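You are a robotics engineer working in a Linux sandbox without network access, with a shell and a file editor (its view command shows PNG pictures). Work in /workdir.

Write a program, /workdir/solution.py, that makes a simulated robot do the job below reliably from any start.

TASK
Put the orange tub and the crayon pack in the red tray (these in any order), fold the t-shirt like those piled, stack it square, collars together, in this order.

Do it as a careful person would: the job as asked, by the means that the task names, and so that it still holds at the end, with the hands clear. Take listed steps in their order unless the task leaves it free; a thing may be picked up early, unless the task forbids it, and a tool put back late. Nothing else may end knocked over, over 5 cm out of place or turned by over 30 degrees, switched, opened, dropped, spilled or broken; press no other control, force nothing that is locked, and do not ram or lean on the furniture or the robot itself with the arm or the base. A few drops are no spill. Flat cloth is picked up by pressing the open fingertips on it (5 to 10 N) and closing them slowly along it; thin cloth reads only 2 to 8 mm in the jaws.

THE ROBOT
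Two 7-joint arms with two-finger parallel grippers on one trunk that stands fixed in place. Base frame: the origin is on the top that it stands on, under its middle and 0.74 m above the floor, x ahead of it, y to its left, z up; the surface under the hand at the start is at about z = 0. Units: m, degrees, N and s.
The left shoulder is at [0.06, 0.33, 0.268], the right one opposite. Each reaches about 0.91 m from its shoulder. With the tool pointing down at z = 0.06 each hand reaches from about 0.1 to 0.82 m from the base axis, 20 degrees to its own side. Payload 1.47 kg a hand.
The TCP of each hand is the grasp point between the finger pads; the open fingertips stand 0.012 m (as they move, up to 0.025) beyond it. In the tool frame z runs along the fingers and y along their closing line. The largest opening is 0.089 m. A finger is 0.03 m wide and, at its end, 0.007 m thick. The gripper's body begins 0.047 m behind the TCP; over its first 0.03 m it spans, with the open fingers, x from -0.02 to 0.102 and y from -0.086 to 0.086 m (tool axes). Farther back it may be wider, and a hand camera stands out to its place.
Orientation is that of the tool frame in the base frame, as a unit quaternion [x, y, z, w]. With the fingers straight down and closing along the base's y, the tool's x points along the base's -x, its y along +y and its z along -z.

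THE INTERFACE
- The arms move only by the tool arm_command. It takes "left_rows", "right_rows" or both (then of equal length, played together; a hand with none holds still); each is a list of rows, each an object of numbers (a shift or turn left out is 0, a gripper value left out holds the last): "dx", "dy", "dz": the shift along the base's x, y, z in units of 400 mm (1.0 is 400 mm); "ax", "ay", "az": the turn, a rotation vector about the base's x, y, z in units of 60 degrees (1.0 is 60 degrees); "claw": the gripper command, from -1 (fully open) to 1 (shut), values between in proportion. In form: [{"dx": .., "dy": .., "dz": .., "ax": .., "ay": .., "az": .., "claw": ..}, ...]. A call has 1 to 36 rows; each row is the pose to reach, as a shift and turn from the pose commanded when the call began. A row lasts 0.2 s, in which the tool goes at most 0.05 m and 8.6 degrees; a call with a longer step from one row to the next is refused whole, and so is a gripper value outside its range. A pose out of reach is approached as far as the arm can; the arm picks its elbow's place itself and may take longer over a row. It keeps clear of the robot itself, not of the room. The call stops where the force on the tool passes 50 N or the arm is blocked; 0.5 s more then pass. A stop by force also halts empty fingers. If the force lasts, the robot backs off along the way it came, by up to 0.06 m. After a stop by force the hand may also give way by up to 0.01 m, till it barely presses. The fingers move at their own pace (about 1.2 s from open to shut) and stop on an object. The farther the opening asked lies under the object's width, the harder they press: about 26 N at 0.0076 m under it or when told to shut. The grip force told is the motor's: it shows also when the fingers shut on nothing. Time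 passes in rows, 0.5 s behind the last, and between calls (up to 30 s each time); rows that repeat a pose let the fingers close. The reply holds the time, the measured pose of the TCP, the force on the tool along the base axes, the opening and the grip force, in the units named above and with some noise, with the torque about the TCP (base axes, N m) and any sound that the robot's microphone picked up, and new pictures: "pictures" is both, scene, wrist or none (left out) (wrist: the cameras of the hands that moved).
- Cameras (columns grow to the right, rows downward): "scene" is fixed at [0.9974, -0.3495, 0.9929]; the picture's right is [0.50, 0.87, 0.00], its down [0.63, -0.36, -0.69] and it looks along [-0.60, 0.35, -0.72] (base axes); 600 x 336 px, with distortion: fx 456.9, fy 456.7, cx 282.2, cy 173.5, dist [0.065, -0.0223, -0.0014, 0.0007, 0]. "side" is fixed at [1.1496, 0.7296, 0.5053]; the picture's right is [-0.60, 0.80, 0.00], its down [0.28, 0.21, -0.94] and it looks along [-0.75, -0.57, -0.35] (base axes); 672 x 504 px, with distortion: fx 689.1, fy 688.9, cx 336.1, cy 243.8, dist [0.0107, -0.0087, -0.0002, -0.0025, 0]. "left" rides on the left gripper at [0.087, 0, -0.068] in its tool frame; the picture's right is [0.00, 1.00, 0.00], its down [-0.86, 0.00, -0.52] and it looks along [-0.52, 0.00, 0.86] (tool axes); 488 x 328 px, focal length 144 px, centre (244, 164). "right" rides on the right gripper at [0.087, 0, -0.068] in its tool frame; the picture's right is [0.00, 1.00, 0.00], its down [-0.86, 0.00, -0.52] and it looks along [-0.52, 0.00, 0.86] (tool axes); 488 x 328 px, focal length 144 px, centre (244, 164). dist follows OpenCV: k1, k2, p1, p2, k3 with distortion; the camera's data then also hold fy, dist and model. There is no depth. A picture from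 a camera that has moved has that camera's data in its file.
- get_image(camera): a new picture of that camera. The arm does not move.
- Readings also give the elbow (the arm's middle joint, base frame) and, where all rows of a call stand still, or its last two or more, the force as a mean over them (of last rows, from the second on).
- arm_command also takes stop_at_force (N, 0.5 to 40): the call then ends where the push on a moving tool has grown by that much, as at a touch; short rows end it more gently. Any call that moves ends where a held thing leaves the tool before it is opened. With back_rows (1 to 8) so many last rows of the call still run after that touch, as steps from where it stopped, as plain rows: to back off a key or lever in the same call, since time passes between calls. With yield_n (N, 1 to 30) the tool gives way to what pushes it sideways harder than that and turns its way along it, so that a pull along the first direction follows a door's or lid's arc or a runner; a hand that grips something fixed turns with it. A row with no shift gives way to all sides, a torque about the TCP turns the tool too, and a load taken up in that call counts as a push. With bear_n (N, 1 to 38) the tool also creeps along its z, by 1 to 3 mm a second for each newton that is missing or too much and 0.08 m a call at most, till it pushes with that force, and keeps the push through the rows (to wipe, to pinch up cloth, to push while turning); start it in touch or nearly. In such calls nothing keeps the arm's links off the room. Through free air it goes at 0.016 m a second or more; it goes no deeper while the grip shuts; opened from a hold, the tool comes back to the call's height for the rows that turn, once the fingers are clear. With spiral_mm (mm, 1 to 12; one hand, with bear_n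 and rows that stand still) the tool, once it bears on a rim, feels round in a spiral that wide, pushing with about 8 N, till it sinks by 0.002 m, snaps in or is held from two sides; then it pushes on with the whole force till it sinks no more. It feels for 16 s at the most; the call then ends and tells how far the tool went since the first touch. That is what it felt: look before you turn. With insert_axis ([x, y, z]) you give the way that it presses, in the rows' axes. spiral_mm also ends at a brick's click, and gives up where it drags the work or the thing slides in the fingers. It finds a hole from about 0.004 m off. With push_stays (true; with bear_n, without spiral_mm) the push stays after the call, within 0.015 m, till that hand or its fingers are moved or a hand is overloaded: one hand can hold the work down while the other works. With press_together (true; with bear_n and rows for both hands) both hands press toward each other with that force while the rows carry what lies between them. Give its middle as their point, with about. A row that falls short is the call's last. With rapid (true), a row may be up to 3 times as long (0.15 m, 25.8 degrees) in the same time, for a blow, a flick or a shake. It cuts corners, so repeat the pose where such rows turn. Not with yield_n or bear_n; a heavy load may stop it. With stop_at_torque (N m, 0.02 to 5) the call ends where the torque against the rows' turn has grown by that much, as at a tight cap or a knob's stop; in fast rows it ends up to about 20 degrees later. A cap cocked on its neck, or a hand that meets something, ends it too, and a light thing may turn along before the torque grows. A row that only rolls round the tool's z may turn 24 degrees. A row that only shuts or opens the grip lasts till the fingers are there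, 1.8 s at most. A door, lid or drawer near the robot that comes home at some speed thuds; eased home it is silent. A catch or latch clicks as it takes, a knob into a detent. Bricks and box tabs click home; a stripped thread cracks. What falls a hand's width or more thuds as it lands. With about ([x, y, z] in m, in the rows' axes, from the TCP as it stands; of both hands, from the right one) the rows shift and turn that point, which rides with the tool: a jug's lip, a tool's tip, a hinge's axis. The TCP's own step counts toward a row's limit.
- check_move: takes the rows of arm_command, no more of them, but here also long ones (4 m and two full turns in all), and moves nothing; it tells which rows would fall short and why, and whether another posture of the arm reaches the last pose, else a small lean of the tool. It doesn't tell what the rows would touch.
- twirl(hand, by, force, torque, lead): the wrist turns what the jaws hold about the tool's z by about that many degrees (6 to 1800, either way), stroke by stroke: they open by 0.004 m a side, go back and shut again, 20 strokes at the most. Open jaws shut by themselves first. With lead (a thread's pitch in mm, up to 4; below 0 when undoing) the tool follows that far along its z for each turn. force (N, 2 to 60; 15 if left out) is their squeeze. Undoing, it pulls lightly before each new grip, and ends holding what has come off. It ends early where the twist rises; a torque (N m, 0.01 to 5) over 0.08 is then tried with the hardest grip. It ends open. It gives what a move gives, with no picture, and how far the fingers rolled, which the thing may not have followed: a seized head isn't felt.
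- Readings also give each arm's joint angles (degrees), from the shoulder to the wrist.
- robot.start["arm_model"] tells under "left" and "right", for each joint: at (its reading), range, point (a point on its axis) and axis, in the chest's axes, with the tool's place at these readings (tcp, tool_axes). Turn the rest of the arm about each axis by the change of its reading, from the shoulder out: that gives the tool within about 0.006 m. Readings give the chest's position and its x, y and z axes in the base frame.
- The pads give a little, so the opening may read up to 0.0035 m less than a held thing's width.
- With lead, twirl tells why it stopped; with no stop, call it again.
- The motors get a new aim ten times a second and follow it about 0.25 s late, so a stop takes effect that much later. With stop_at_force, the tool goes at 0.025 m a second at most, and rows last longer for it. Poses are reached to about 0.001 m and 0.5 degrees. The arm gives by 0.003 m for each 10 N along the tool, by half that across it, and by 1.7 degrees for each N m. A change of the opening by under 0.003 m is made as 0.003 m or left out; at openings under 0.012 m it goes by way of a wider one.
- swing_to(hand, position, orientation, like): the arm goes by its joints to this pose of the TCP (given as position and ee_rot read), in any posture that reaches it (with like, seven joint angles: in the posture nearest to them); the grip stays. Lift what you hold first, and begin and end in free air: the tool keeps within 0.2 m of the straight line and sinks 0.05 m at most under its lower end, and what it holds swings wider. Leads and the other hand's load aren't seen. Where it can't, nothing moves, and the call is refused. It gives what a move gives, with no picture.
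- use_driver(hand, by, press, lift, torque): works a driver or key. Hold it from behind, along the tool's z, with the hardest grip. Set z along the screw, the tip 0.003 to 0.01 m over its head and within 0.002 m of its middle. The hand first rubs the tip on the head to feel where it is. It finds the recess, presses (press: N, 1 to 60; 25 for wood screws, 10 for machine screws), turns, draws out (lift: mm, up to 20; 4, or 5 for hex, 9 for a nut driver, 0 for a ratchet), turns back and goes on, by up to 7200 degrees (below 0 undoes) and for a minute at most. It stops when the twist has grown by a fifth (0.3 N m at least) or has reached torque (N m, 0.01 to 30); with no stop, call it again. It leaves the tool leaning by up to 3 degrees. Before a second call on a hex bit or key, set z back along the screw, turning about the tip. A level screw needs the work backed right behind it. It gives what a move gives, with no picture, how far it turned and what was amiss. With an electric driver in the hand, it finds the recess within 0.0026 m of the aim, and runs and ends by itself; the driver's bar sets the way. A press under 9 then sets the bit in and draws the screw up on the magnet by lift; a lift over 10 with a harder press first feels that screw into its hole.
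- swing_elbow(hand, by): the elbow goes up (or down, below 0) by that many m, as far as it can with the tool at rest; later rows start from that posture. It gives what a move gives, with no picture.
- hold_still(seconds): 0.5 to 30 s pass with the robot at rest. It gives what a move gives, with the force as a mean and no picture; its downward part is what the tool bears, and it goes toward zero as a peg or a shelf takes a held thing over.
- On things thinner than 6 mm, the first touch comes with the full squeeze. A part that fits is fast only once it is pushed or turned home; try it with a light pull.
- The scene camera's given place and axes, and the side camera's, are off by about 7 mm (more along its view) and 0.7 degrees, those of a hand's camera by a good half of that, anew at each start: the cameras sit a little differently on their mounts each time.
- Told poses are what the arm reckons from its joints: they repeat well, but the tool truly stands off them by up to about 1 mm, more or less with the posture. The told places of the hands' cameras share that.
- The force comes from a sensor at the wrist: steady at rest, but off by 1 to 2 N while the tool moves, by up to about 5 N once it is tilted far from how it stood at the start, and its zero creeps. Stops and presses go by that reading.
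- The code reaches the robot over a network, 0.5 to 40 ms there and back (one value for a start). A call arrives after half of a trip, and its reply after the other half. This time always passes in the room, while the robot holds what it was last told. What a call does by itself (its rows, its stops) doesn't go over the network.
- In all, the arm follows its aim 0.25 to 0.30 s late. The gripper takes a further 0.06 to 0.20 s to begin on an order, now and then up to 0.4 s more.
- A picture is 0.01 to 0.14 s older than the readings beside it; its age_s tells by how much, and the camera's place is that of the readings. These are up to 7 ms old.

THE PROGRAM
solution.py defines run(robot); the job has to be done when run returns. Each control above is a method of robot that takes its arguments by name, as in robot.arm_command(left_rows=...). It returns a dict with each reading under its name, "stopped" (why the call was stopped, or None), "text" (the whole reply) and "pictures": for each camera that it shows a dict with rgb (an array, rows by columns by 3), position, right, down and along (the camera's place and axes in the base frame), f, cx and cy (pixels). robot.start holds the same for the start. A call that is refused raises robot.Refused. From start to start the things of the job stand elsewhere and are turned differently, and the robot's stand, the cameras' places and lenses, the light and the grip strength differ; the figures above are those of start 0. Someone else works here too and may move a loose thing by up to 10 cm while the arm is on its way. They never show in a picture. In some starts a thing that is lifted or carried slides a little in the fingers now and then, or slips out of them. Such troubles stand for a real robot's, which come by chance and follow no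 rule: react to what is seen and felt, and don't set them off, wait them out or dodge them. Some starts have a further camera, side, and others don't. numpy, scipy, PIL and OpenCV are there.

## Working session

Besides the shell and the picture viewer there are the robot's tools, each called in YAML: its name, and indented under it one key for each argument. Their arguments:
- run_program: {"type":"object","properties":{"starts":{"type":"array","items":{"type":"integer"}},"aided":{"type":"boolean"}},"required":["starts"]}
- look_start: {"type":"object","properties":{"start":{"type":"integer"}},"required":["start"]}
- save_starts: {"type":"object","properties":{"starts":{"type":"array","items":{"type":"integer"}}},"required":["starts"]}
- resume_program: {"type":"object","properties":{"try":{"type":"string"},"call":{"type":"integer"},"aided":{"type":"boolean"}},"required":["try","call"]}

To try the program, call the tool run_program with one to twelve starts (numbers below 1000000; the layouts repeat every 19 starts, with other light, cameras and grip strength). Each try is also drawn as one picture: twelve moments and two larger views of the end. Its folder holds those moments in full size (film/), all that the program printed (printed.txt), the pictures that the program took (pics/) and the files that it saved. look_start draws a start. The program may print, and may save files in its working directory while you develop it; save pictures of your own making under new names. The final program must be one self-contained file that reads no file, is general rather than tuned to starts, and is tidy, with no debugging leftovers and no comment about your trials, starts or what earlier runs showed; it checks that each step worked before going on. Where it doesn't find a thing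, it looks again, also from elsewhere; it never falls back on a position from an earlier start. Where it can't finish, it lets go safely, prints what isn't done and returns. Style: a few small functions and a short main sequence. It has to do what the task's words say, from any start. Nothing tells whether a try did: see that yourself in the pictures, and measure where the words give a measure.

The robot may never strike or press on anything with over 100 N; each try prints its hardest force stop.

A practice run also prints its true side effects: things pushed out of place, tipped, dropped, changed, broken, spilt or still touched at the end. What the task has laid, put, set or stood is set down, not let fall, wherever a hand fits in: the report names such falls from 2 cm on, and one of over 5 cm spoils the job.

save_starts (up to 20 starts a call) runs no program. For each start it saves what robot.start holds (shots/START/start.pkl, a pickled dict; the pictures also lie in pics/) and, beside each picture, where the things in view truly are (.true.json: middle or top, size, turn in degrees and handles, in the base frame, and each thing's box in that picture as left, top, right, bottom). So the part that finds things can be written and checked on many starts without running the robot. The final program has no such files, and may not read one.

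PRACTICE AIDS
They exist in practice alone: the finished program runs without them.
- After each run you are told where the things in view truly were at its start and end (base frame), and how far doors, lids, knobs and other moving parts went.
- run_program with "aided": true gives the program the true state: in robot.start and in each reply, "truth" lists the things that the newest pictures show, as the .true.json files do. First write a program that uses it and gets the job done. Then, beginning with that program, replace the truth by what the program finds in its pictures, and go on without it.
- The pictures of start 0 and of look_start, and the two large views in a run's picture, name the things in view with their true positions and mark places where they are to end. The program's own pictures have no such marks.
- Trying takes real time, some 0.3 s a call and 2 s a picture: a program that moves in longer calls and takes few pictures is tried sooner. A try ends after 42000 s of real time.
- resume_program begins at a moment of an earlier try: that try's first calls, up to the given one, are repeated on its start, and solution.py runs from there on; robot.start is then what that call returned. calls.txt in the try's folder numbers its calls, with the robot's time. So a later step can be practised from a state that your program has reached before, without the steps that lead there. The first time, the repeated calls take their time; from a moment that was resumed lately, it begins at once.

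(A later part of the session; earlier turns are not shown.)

```bash
cd /workdir && cat dev/p4_cloth.py dev/p5_fold.py
```

```text
# ---------------------------------------------------------------- seeing cloth

RIGHT_ASIDE = pose((0.27, -0.25), 0.25, -100)
CREASE_PLACE = on_table(-0.34, 0.014)  # for the halved shirt, in front of the tray
STACK_PLACE = on_table(-0.005, 0.15)  # for the pile, where both hands reach it
WIDTH, LENGTH = 0.185, 0.222  # of a folded shirt


class Sheet:
    """An outline of cloth in its own axes: v runs towards the collar, u to the right of that."""

    def __init__(self, outline, axis):
        self.outline, self.axis = outline, axis
        self.u, self.v = outline @ heading(axis - 90), outline @ heading(axis)

    def point(self, u, v):
        return u * heading(self.axis - 90) + v * heading(self.axis)

    def across(self, v):
        """The left and the right edge at v."""
        near = np.abs(self.v - v) < max(0.003, np.abs(self.v - v).min() + 0.001)
        return np.array([self.u[near].min(), self.u[near].max()])

    def along(self, u):
        """The bottom and the top edge at u."""
        near = np.abs(self.u - u) < max(0.003, np.abs(self.u - u).min() + 0.001)
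        return np.array([self.v[near].min(), self.v[near].max()])

    def size(self):
        return np.array([np.ptp(self.u), np.ptp(self.v)])

    def middle(self):
        return self.point(self.across(self.v.mean()).mean(), (self.v.min() + self.v.max()) / 2)

    def squared(self, first, last):
        """The same outline with its axis along the sides, between two distances from the bottom."""
        levels = self.v.min() + np.linspace(first, last, 15)
        slope = np.polyfit(levels, [self.across(v).mean() for v in levels], 1)[0]
        return Sheet(self.outline, self.axis - np.degrees(np.arctan(slope)))


def cloth_outlines(cam, z):
    """The outlines of the cloth in a hand's picture, on the level z, as evenly spaced points."""
    outlines = []
    for contour in cv2.findContours(colour_mask(cam, "cloth"), cv2.RETR_EXTERNAL, cv2.CHAIN_APPROX_NONE)[0]:
        outline = on_level(cam, contour[:, 0], z)
        near = np.linalg.norm(outline - cam["position"][:2], axis=1).max() < 0.8
        if near and len(outline) > 60 and cv2.contourArea(np.float32(outline)) > 0.015:
            steps = np.append(0, np.cumsum(np.linalg.norm(np.diff(outline, axis=0), axis=1) + 1e-9))
            even = np.arange(0, steps[-1], 0.002)
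            outlines.append(np.column_stack([np.interp(even, steps, column) for column in outline.T]))
    return outlines


def mirror_axis(outline):
    """The direction of the outline's line of symmetry (either way), and how far it is from symmetric."""
    points = outline[::3] - outline.mean(0)
    tree = cKDTree(points)
    misfit = [tree.query(points - 2 * np.outer(points @ heading(a + 90), heading(a + 90)))[0].mean() for a in range(180)]
    return float(np.argmin(misfit)), min(misfit)


def open_shirt(outline):
    """The outline as a shirt that lies spread out, or None."""
    axis, misfit = mirror_axis(outline)
    sheet = Sheet(outline, axis)
    if sheet.v[sheet.u.argmax()] < (sheet.v.min() + sheet.v.max()) / 2:  # the sleeves are at the collar's end
        sheet = Sheet(outline, axis + 180)
    return sheet.squared(0.03, 0.2) if misfit < 0.02 and min(sheet.size()) > 0.35 else None


def halved_shirt(outline):
    """The outline as a shirt folded in half with a straight crease at the bottom, or None."""
    sheet = Sheet(outline, INWARDS)
    places = sheet.u.mean() + np.linspace(-0.11, 0.11, 12)
    slope = np.polyfit(places, [sheet.along(u)[0] for u in places], 1)[0]
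    sheet = Sheet(outline, INWARDS + np.degrees(np.arctan(slope)))
    width, length = sheet.size()
    return sheet if abs(slope) < 0.3 and width > 0.34 and abs(length - LENGTH) < 0.04 else None


def folded_shirt(outline):
    """The outline as a folded shirt, with its axis towards the notch of the collar, or None."""
    def notch(sheet):
        tops = [sheet.along(sheet.u.mean() + u)[1] for u in (-0.05, -0.04, 0, 0.04, 0.05)]
        return min(max(tops[:2]), max(tops[3:])) - tops[2]

    turn = cv2.minAreaRect(np.float32(outline))[2]
    sheet = max((Sheet(outline, turn + 90 * quarter) for quarter in range(4)), key=notch)
    is_block = cv2.contourArea(np.float32(outline)) > 0.7 * sheet.size().prod()
    return sheet.squared(0.03, 0.16) if is_block and 0.15 < sheet.size().min() and sheet.size().max() < 0.3 else None


def has_moved(sheet, cam, z):
    """Whether the picture shows cloth outside the sheet's outline, where there was none."""
    outwards = sheet.outline - sheet.outline.mean(0)
    ring = sheet.outline + 0.02 * outwards / np.linalg.norm(outwards, axis=1, keepdims=True)
    ring = ring[(np.linalg.norm(ring - cam["position"][:2], axis=1) < 0.3) & ((ring - EDGE) @ heading(INWARDS) > 0.01)]
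    mask = colour_mask(cam, "cloth")
    pixels = np.int32(project(cam, np.column_stack([ring, np.full(len(ring), z)])))
    columns, rows = pixels[((pixels >= 0) & (pixels < mask.shape[::-1])).all(1)].T
    return mask[rows, columns].sum() > 40


def see_cloth(arms, hand, fit, z, xy, height, yaw, tilt):
    """Looks down on xy, then from places round it, till fit makes a sheet of an outline."""
    arms.rise(HANDS, 0.14)
    if hand == "left":
        arms.go({"right": RIGHT_ASIDE}, opening=OPEN)
    else:
        arms.swing("left", LEFT_ASIDE)
    for along, inwards, higher in ((0, 0, 0), (-0.04, 0.03, 0.03), (0.04, 0, 0), (0, 0.08, 0.02), (0, -0.04, 0)):
        view = view_pose(hand, xy + along * heading(ALONG) + inwards * heading(INWARDS), height + higher, yaw, tilt)
        if hand == "left":
            arms.swing(hand, view)
        arms.move({hand: view}, opening=OPEN, rest=1)
        for outline in sorted(cloth_outlines(arms.picture(hand), z), key=lambda outline: distance(outline.mean(0), xy)):
            sheet = fit(outline)
            if sheet:
                return sheet
    raise Trouble("no " + fit.__name__.replace("_", " ") + " in sight")


def see_open(arms):
    return see_cloth(arms, "left", open_shirt, 0.004, on_table(-0.01, 0.27), 0.46, 315, -12)


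def see_halved(arms):
    return see_cloth(arms, "right", halved_shirt, 0.006, CREASE_PLACE + 0.11 * heading(INWARDS), 0.4, -45, -20)


def see_pile(arms, near, z=0.035):
    return see_cloth(arms, "left", folded_shirt, z, near - 0.03 * heading(30), 0.31, 215, -30)


# ---------------------------------------------------------------- folding

def pinch(arms, poses, opening, thickness):
    """Presses the open fingertips on the cloth and shuts them. A hand that has less than the
    thickness of all layers in its jaws tries again, wider. True if both hold cloth."""
    hands = HANDS
    for gap in opening + np.array([0, 0.006, 0.012, 0.018]):
        if hands is not HANDS:
            arms.jaws(hands, gap)
        arms.move({hand: up(poses[hand], 0.015) for hand in hands}, opening=gap)
        arms.move({hand: poses[hand] for hand in hands}, step=0.02)
        for _ in range(3):
            light = [hand for hand in hands if arms.force(hand) < 4]
            if light:
                arms.jaws(light, gap, bear_n=P['N'])
        arms.jaws(hands, gap, 0, bear_n=P['N'])
        hands = [hand for hand in hands if arms.opening(hand) < thickness]
        if not hands:
            break
    return holding(arms)


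def holding(arms):
    return all(arms.opening(hand) > 0.0015 for hand in HANDS)


def let_go(arms, opening):
    arms.jaws(HANDS, opening)
    arms.rise(HANDS, max(arms.at[hand][2] for hand in HANDS) + 0.06)


def take_shirt(arms, see, grips, opening, thickness):
    """Pinches the shirt with both hands where grips says, and raises it a little. Gives its sheet."""
    for _ in range(3):
        sheet = see(arms)
        poses = grips(sheet)
        arms.swing("left", up(poses["left"], 0.1))
        arms.go({"right": up(poses["right"], 0.1)}, opening=opening)
        if has_moved(sheet, arms.picture("right"), 0.004):
            continue
        if pinch(arms, poses, opening, thickness):
            if arms.move({hand: up(p, 0.04) for hand, p in poses.items()}, step=0.02) and holding(arms):
                return sheet
            arms.move({hand: up(p, 0.01) for hand, p in poses.items()}, step=0.02)
        let_go(arms, opening)
    raise Trouble("the shirt could not be pinched up")


def carry(arms, *stops, **options):
    arms.go(*stops, step=P['step'], **options)
    if not holding(arms):
        raise Trouble("the shirt slipped out of a hand")


def fold_in_half(arms):
    """Hangs the shirt over the line between its sides and lays it down with the hem half underneath."""
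    def crease(sheet):
        v = sheet.v.max() - P['L']
        return sheet.point(sheet.across(v).mean(), v), np.ptp(sheet.across(v)) / 2 - 0.018

    def hands_at(middle, half, z, axis=INWARDS):
        return {hand: tips_at(hand, middle + side * half * heading(axis - 90), z, axis + 90)
                for hand, side in zip(HANDS, (1, -1))}

    def over_place(inwards, z):
        return hands_at(CREASE_PLACE + inwards * heading(INWARDS), half, z)

    sheet = take_shirt(arms, see_open, lambda sheet: hands_at(*crease(sheet), 0.002, sheet.axis), P['op1'], 0.0027)
    middle, half = crease(sheet) 
    half += 0.004  # taut
    carry(arms, hands_at(middle, half, 0.08, sheet.axis), hands_at(middle, half, 0.33, sheet.axis),
          hands_at(on_table(-0.15, 0.17), half, 0.33), over_place(0.2, 0.31), rest=2)
    carry(arms, over_place(0.205, 0.215), over_place(0.025, 0.02), over_place(0.008, 0.011))
    let_go(arms, 0.02)
    see_halved(arms)


def fold_onto_pile(arms, pile, top):
    """Hangs the halved shirt from the line of its far side fold and lays it on the pile in a Z:
    first the near side, then back over it the front, which takes the far side under itself."""
    def crease_middle(sheet):
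        v = np.mean([sheet.along(sheet.u.mean() + u)[0] for u in (-0.1, 0, 0.1)])
        return sheet.point(sheet.across(v + 0.025).mean(), v)

    def hands_at(start, axis, u, z, taut=0.0, tilt=0.0):
        """The hands are close, so their wrists tilt apart."""
        grips = {"left": (P['vl'] + taut, tilt - P['tl']), "right": (P['vr'] - taut, tilt + P['tr'])}
        return {hand: tips_at(hand, start + u * heading(axis - 90) + v * heading(axis), z, axis, turn)
                for hand, (v, turn) in grips.items()}

    def over_pile(u, height, tilt=0.0):
        return hands_at(pile.middle() + P['v0'] * heading(pile.axis), pile.axis, u, top + height, P['taut'], tilt)

    line = P['W'] / 2
    sheet = take_shirt(arms, see_halved, lambda sheet: hands_at(crease_middle(sheet), sheet.axis, line, 0.003),
                       P['op2'], P['thick'])
    carry(arms, hands_at(crease_middle(sheet), sheet.axis, line - 0.03, 0.3),
          over_pile(-0.1, 0.35), over_pile(P['x0'], 0.345), rest=2)
    watch(arms)
    carry(arms, over_pile(*P['e1'], 4), over_pile(-0.085, P['ha']))
    watch(arms)
    carry(arms, over_pile(P['xr'] - 0.02, 0.035), over_pile(P['xr'], P['hr']))
    let_go(arms, 0.028)


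# ---------------------------------------------------------------- moving the pile

def slide_pile(arms, pile):
    """Presses the open fingertips on the pile and draws it to the stacking place. Gives its height."""
    def over(xy, axis, z):
        yaw = wrist_yaw("left", pile.middle(), 200) + wrap(axis - pile.axis)
        return {"left": pose(xy + 0.005 * heading(yaw), z, yaw, -22)}

    arms.go(over(pile.middle(), pile.axis, 0.12), over(pile.middle(), pile.axis, 0.085), opening=0.08)
    arms.move(over(pile.middle(), pile.axis, 0.03), step=0.01, stop_at_force=2)
    touch = arms.at["left"][2]
    arms.move(over(pile.middle(), pile.axis, touch - P['dig']), rest=1)
    arms.move(over(STACK_PLACE, INWARDS, touch - P['dig']), step=0.02)
    arms.rise(["left"], touch + 0.06)
    return touch - 0.019


def draw_pile_near(arms, pile):
    """Gives the pile as it then lies, and its height."""
    for _ in range(3):
        top = slide_pile(arms, pile)
        pile = see_pile(arms, STACK_PLACE)
        if distance(pile.middle(), STACK_PLACE) < 0.022 and abs(wrap(pile.axis - INWARDS)) < 6:
            return pile, top
    raise Trouble("the pile did not come near")


def push_pile(arms, start, start_way, end, end_way):
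    """Pushes the pile's foot with both fingertips, along a smooth curve so that it turns with them."""
    def behind(xy, way, gap=0.0, z=0.021):
        xy = xy - (WIDTH / 2 + 0.014 + gap) * heading(way)
        return {"left": pose(xy, z, wrist_yaw("left", xy, way + 180), -30)}

    curve = CubicHermiteSpline([0, 1], [start, end], distance(start, end) * heading([start_way, end_way]).T)
    arms.swing("left", behind(start, start_way, 0.04, 0.14)["left"])
    arms.go(behind(start, start_way, 0.04, 0.05), opening=OPEN)
    arms.go(behind(start, start_way, 0.04), *[behind(curve(t), bearing(curve(t, 1))) for t in np.linspace(0, 1, 15)],
            step=0.02)
    arms.go(behind(end, end_way, 0.03), behind(end, end_way, 0.03, 0.14), step=0.03)


def put_pile_back(arms, home):
    """Pushes the pile, with what lies on it, back to where it stood."""
    near = STACK_PLACE
    for _ in range(3):
        pile = see_pile(arms, near, 0.055)
        way, rest = ALONG + wrap(pile.axis - ALONG, 90), home.middle() - pile.middle()
        if np.linalg.norm(rest) < 0.035:
            return
        if abs(wrap(bearing(rest) - way)) > 40:
            break
        push_pile(arms, pile.middle(), way, home.middle(), home.axis - 90 if np.linalg.norm(rest) > 0.15 else way)
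        near = home.middle()
    raise Trouble("the pile is not back in its place")


def check_stack(arms, pile):
    stack = see_pile(arms, pile.middle(), 0.058)
    outline = Sheet(stack.outline - pile.middle(), pile.axis)
    edges = np.abs([outline.u.min(), outline.v.min(), outline.u.max(), outline.v.max()]).reshape(2, 2)
    overhang = edges - np.array([WIDTH, LENGTH]) / 2
    log('edges',edges.ravel(),'size',outline.size())
    if max(np.abs(overhang).max(), np.abs(overhang.sum(0)).max()) > 0.025:
        raise Trouble("the shirt is not square on its pile")
```

```bash
cd /workdir && cat dev/p6_main.py dev/v1.py dev/dbg*.py
```

```text
# ---------------------------------------------------------------- the job

def set_down(arms):
    """Lowers whatever is still held till it rests, and lets it go."""
    hands = [hand for hand in HANDS if 0.0015 < arms.opening(hand) < 0.05 and arms.reply[hand + "_grasp_force"] > 2]
    if hands:
        arms.move({hand: up(arms.at[hand], 0.035 - arms.at[hand][2]) for hand in hands}, step=0.02, stop_at_force=3)
        arms.jaws(hands, 0.06)
    arms.rise(HANDS, 0.14)


def attempt(arms, what, step, *arguments):
    """Runs one step. If it fails, lets go and says so."""
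    try:
        step(arms, *arguments)
        return True
    except (Trouble, arms.robot.Refused) as reason:
        print(f"Not done: {what} ({reason}).")
        with suppress(Trouble, arms.robot.Refused):
            set_down(arms)
        return False


def stack_shirt(arms, home):
    pile, top = draw_pile_near(arms, home)
    log('WORK',pile.middle(),pile.axis,top)
    fold_onto_pile(arms, pile, top)
    check_stack(arms, pile)


def fold_and_stack(arms):
    fold_in_half(arms)
    home = see_pile(arms, see_pile(arms, on_table(0.33, 0.24)).middle())
    attempt(arms, "folding the shirt onto its pile", stack_shirt, home)
    watch(arms)
    attempt(arms, "putting the pile back", put_pile_back, home)
    log('HOME',home.middle(),home.axis)


def run(robot):
    arms = Arms(robot)
    if attempt(arms, "filling the tray, and with it the shirt", fill_tray):
        attempt(arms, "folding and stacking the shirt", fold_and_stack)
BASE=dict(W=0.172,L=0.229,op1=0.028,op2=0.046,thick=0.0053,N=7,taut=0.004,step=0.035,tl=12,tr=12,vl=0.18,vr=0.022,v0=-0.104,x0=0.085,e1=(-0.155,0.15),ha=0.15,xr=0.06,hr=0.02,dig=0.006)
VAR={13:{},2:dict(e1=(-0.168,0.13),ha=0.135),5:dict(e1=(-0.18,0.11),ha=0.135,op2=0.042),7:dict(e1=(-0.14,0.15),op2=0.05,xr=0.058),8:dict(tl=9,tr=9,op2=0.042,dig=0.005),1:dict(tr=6,tl=14,x0=0.1),
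 10:dict(e1=(-0.14,0.16),ha=0.16,vr=0.025,N=9),11:dict(e1=(-0.19,0.09),ha=0.13,hr=0.016,op2=0.042,N=9)}

import time as _t
def log(*a):
    with open('log.txt','a') as f: f.write(' '.join(str(np.round(x,4).tolist()) if isinstance(x,(np.ndarray,np.floating,float)) else str(x) for x in a)+'\n')
_U=np.array([.7071,.7071]);_V=np.array([-.7071,.7071]);_O=np.array([0.6155,0.1625])
S=lambda u,v:_O+u*_U+v*_V
UV=lambda p:np.array([(np.array(p[:2])-_O)@_U,(np.array(p[:2])-_O)@_V])
class Spy:
    def __init__(s,robot): s.r=robot; s.start=robot.start; s.Refused=robot.Refused; s.n=0; s.truth={}; s.note(robot.start)
    def note(s,o):
        for t in (o.get('truth') or []):
            if not(t['name'].startswith('folded') and t['centre'][2]<0.02): s.truth[t['name']]=t
    def __getattr__(s,k):
        def f(**kw):
            t=_t.time(); o=getattr(s.r,k)(**kw); s.n+=1; s.note(o)
            if k in('arm_command','swing_to','hold_still'):
                hs=[h for h in HANDS if h+'_rows' in kw or kw.get('hand')==h]
                log(f"[{s.n}] t={o['clock']} {_t.time()-t:.0f}s",*[f"{h[0].upper()} uv{np.round(UV(o[h+'_position']),3).tolist()} z{o[h+'_position'][2]} F{o[h+'_ft_force']} op{o[h+'_opening']} g{o[h+'_grasp_force']}" for h in hs],('eL%s q%s'%(np.round(UV(o['left_elbow']),2).tolist(),[int(q) for q in o['left_joint angles']]) if 'left' in hs else ''),(o['stopped'] or '')[:130])
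            else: log(f"[{s.n}] {k} {kw.get('camera','')}")
            return o
        return f
def watch(arms,*cams):
    for c in cams or ('scene','side'):
        if c in arms.robot.start['pictures'] or c in ('scene','left','right'):
            try: arms.picture(c)
            except Exception as e: log('nopic',c)
_fs=find_solid
def find_solid(cam,name):
    t=_fs(cam,name); log('   found',name,t and (np.round(t.xy,4).tolist(),round(float(t.yaw),1),t.size[1],round(t.misfit,4))); return t
STARTS= {(0.4082, 0.3198, 0.2786): 0, (0.4211, 0.4833, 0.2539): 1, (0.3624, 0.3912, 0.3394): 2, (0.4447, 0.398, 0.2716): 3, (0.3465, 0.3067, 0.3416): 4, (0.4465, 0.4017, 0.3214): 5, (0.4556, 0.4588, 0.2476): 6, (0.4466, 0.44, 0.2647): 7, (0.4037, 0.3475, 0.2823): 8, (0.4624, 0.4437, 0.2646): 9, (0.3417, 0.3122, 0.3422): 10, (0.3956, 0.4903, 0.3394): 11, (0.4473, 0.4242, 0.3309): 12, (0.452, 0.3728, 0.2591): 13, (0.3655, 0.3928, 0.3082): 14, (0.434, 0.3878, 0.2883): 15, (0.4024, 0.4436, 0.2917): 16, (0.3682, 0.5248, 0.3074): 17, (0.4704, 0.4092, 0.2774): 18}

def which(robot): return STARTS.get(tuple(robot.start['left_position']))
import pickle as _p
_pic=Arms.picture
def _picture(self,camera):
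    c=_pic(self,camera); n=self.robot.n
    cv2.imwrite(f'c{n:03d}_{camera}.png',np.ascontiguousarray(c['rgb'][:,:,::-1]))
    import json; json.dump({k:(np.asarray(v).tolist()) for k,v in c.items() if k!='rgb'},open(f'c{n:03d}_{camera}.json','w'))
    return c
Arms.picture=_picture

_sc=see_cloth
def see_cloth(arms,hand,fit,z,*a):
    s=_sc(arms,hand,fit,z,*a); T=arms.robot.truth
    log('SEE',fit.__name__,UV(s.middle()),round(s.axis,1),s.size())
    if z>0.05 and 'blue t-shirt' in T: log('TRUTH',T['blue t-shirt'],T.get('folded blue t-shirt'))
    return s
_hm=has_moved
def has_moved(*a):
    r=_hm(*a); log('moved',r); return r
_run=run
def run(robot):
    global P
    P=dict(BASE,**VAR.get(which(robot),{})); log(P); _run(Spy(robot))
```

```bash
cd /workdir && ls runs | tail -20 && cat tools/res.py tools/tr.py && ls runs/$(ls runs | tail -1)
```

```text
015_start13
015_start6
016_start4
016_start6
017_start0
017_start1
017_start13
017_start3
017_start4
017_start6
017_start7
017_start9
018_start1
018_start10
018_start11
018_start13
018_start2
018_start5
018_start7
018_start8
import sys,os; sys.path.insert(0,'/workdir/tools'); from ov import *
# res.py RUN : per start: ortho after lay-down, ortho at home, side crop after lay-down
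tiles=[]
for run in sorted(glob.glob(f'/workdir/runs/{sys.argv[1]}_*'),key=lambda d:int(d.split('start')[-1])):
    L=open(run+'/log.txt').read(); lefts=[os.path.basename(f)[:-4] for f in sorted(glob.glob(run+'/c*_left.png'))]
    m=re.search(r'WORK \[(.*?), (.*?)\] (\S+)',L); 
    if not m: print(run,'no work'); continue
    c=np.array([float(m[1]),float(m[2])]); a=float(m[3]); n=int(re.findall(r'^\[(\d+)\]',L[:m.start()],re.M)[-1])
    after=[x for x in lefts if int(x[1:4])>n]; ims=[]
    blank=np.zeros((300,300,3),np.uint8)
    ims.append(view(run,after[0],c,a,0.055,0.3,0.3) if after else blank)
    m=re.search(r'HOME \[(.*?), (.*?)\] (\S+)',L)
    ims.append(view(run,after[-1],np.array([float(m[1]),float(m[2])]),float(m[3]),0.055,0.3,0.3) if m else blank)
    f=[f for f in sorted(glob.glob(run+'/c*_side.png'))+sorted(glob.glob(run+'/c*_scene.png')) if after and int(os.path.basename(f)[1:4])>int(after[0][1:4])]
    if f:
        cam=loadpic(f[0]); q=project(cam,[*c,0.04]).astype(int); r=int(0.15*cam['f']/np.linalg.norm(np.array(cam['position'])-[*c,0.04]))
        im=cv2.copyMakeBorder(np.ascontiguousarray(cam['rgb']),300,300,300,300,0); q+=300
        im=cv2.resize(im[q[1]-r:q[1]+r,q[0]-r:q[0]+r],(300,300),interpolation=cv2.INTER_CUBIC); ims.append(np.clip(im*(200/np.percentile(im.max(2),90)),0,255).astype(np.uint8))
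    else: ims.append(blank)
    tiles.append(np.hstack(ims))
if len(tiles)%2: tiles.append(np.zeros_like(tiles[0]))
save('/workdir/out/a.png',np.vstack([np.hstack(tiles[i:i+2]) for i in range(0,len(tiles),2)]))
import sys,re,glob,numpy as np,ast
hd=lambda a:np.array([np.cos(np.radians(a)),np.sin(np.radians(a))])
for d in sorted(glob.glob(f'/workdir/runs/{sys.argv[1]}_*'),key=lambda d:int(d.split('start')[-1])):
    ls=[l for l in open(d+'/log.txt') if l.startswith('TRUTH')]
    for i in ([int(x) for x in sys.argv[2:]] or [-1]):
        if not -len(ls)<=i<len(ls): continue
        s,p=[ast.literal_eval(x) for x in re.findall(r'\{.*?\}',ls[i])]; c=np.array(p['centre'][:2]); a=p['yaw']+90
        f=lambda q:'(%d,%d,%d)'%(1e3*(q[:2]-c)@hd(a-90),1e3*(q[:2]-c)@hd(a),1e3*q[2])
        cs=sorted(map(np.array,s['corners']),key=lambda q:((q[:2]-c)@hd(a-90)>0,(q[:2]-c)@hd(a)))
        print(d.split('start')[-1].rjust(3),'top',s['top_z'],'corners',*map(f,cs),'hem',*[f(np.array(q)) for q in s['own_corners'][:2]],'neck',f(np.array(s['neck'])))
c004_right.json
c004_right.png
c006_right.json
c006_right.png
c008_right.json
c008_right.png
c016_right.json
c016_right.png
c018_right.json
c018_right.png
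c020_right.json
c020_right.png
c028_right.json
c028_right.png
c033_left.json
c033_left.png
c036_right.json
c036_right.png
c050_right.json
c050_right.png
c055_left.json
c055_left.png
c060_left.json
c060_left.png
c070_left.json
c070_left.png
c074_right.json
c074_right.png
c077_right.json
c077_right.png
c085_scene.json
c085_scene.png
c086_side.json
c086_side.png
c088_scene.json
c088_scene.png
c089_side.json
c089_side.png
c097_left.json
c097_left.png
c098_scene.json
c098_scene.png
c099_side.json
c099_side.png
c104_left.json
c104_left.png
c113_left.json
c113_left.png
calls.txt
film
film.png
log.txt
pics
printed.txt
solution.py
```

View /workdir/start0/pics/000_scene.png

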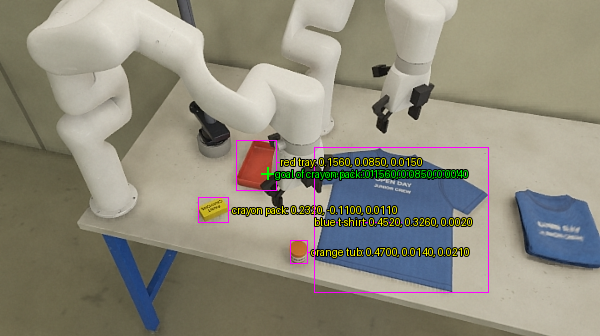

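```bash
cd /workdir && python3 tools/res.py 018 && python3 tools/tr.py 018 0 && grep -n "WORK\|HOME\|SEE\|edges" runs/018_start5/log.txt runs/018_start11/log.txt | cut -c1-200
```

```text
  1 top 0.082 corners (-79,-108,66) (-101,106,52) (77,-112,57) (81,103,55) hem (-24,81,44) (4,69,45) neck (-4,109,43)
  2 top 0.026 corners (-165,-132,15) (-535,-87,8) (-129,17,10) (-491,66,2) hem (-491,66,2) (-174,52,2) neck (-324,75,6)
  5 top 0.079 corners (-71,-106,62) (-86,105,41) (75,-113,59) (78,85,63) hem (-15,104,43) (24,79,43) neck (0,88,58)
  7 top 0.026 corners (-172,-121,21) (-501,-104,16) (-134,31,13) (-491,85,2) hem (-491,85,2) (-169,67,2) neck (-323,92,5)
  8 top 0.083 corners (-89,-107,62) (-103,90,49) (79,-110,66) (76,97,66) hem (-31,77,43) (2,84,43) neck (4,101,52)
 10 top 0.095 corners (-81,-93,76) (-108,112,43) (71,-100,73) (79,108,57) hem (-22,91,43) (18,88,43) neck (-10,117,38)
 11 top 0.081 corners (-79,-109,57) (-99,106,56) (78,-97,57) (72,116,60) hem (-20,78,43) (-2,82,43) neck (-11,113,42)
 13 top 0.092 corners (-71,-101,77) (-98,93,53) (82,-106,58) (93,106,59) hem (-23,85,43) (21,94,44) neck (7,107,44)
runs/018_start5/log.txt:48:SEE open_shirt [-0.0001, 0.2292] 134.6 [0.5238, 0.4545]
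runs/018_start5/log.txt:66:SEE halved_shirt [-0.34, 0.0687] 135.0 [0.4452, 0.2138]
runs/018_start5/log.txt:72:SEE folded_shirt [0.3836, 0.1838] 145.1 [0.1871, 0.2276]
runs/018_start5/log.txt:78:SEE folded_shirt [0.3806, 0.1832] 144.9 [0.1872, 0.2262]
runs/018_start5/log.txt:89:SEE folded_shirt [0.031, 0.1058] 161.9 [0.1866, 0.2263]
runs/018_start5/log.txt:100:SEE folded_shirt [0.0005, 0.1003] 141.8 [0.1866, 0.2254]
runs/018_start5/log.txt:111:SEE folded_shirt [-0.0043, 0.1024] 137.7 [0.1868, 0.2257]
runs/018_start5/log.txt:112:WORK [0.5401, 0.2318] 137.6681 0.0423
runs/018_start5/log.txt:117:SEE halved_shirt [-0.3385, 0.0678] 134.7 [0.4473, 0.2152]
runs/018_start5/log.txt:141:SEE folded_shirt [-0.0063, 0.0951] 139.6 [0.1951, 0.2436]
runs/018_start5/log.txt:143:edges [0.0991, 0.1264, 0.0951, 0.1122] size [0.1941, 0.2387]
runs/018_start5/log.txt:151:SEE folded_shirt [-0.0064, 0.0949] 139.8 [0.1985, 0.248]
runs/018_start5/log.txt:162:SEE folded_shirt [0.3837, 0.1758] 146.1 [0.2067, 0.2499]
runs/018_start5/log.txt:164:HOME [0.7551, 0.5612] 144.9208
runs/018_start11/log.txt:48:SEE open_shirt [0.0028, 0.2196] 134.9 [0.5116, 0.4387]
runs/018_start11/log.txt:66:SEE halved_shirt [-0.3455, 0.0687] 134.8 [0.4203, 0.2275]
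runs/018_start11/log.txt:72:SEE folded_shirt [0.4081, 0.2048] 133.2 [0.1766, 0.2151]
runs/018_start11/log.txt:78:SEE folded_shirt [0.408, 0.2044] 132.9 [0.1774, 0.2142]
runs/018_start11/log.txt:89:SEE folded_shirt [0.0163, 0.1059] 151.5 [0.1767, 0.2143]
runs/018_start11/log.txt:100:SEE folded_shirt [-0.0, 0.1002] 139.7 [0.1774, 0.2142]
runs/018_start11/log.txt:101:WORK [0.5447, 0.2333] 139.6763 0.0424
runs/018_start11/log.txt:106:SEE halved_shirt [-0.3462, 0.067] 135.0 [0.4198, 0.2301]
runs/018_start11/log.txt:131:SEE folded_shirt [-0.0053, 0.1004] 141.5 [0.1753, 0.2331]
runs/018_start11/log.txt:133:edges [0.0952, 0.1181, 0.0833, 0.1177] size [0.1785, 0.2358]
runs/018_start11/log.txt:141:SEE folded_shirt [-0.0051, 0.0998] 141.6 [0.1771, 0.2339]
runs/018_start11/log.txt:152:SEE folded_shirt [0.4063, 0.2027] 133.0 [0.178, 0.2376]
runs/018_start11/log.txt:154:HOME [0.7594, 0.5955] 132.9347
```

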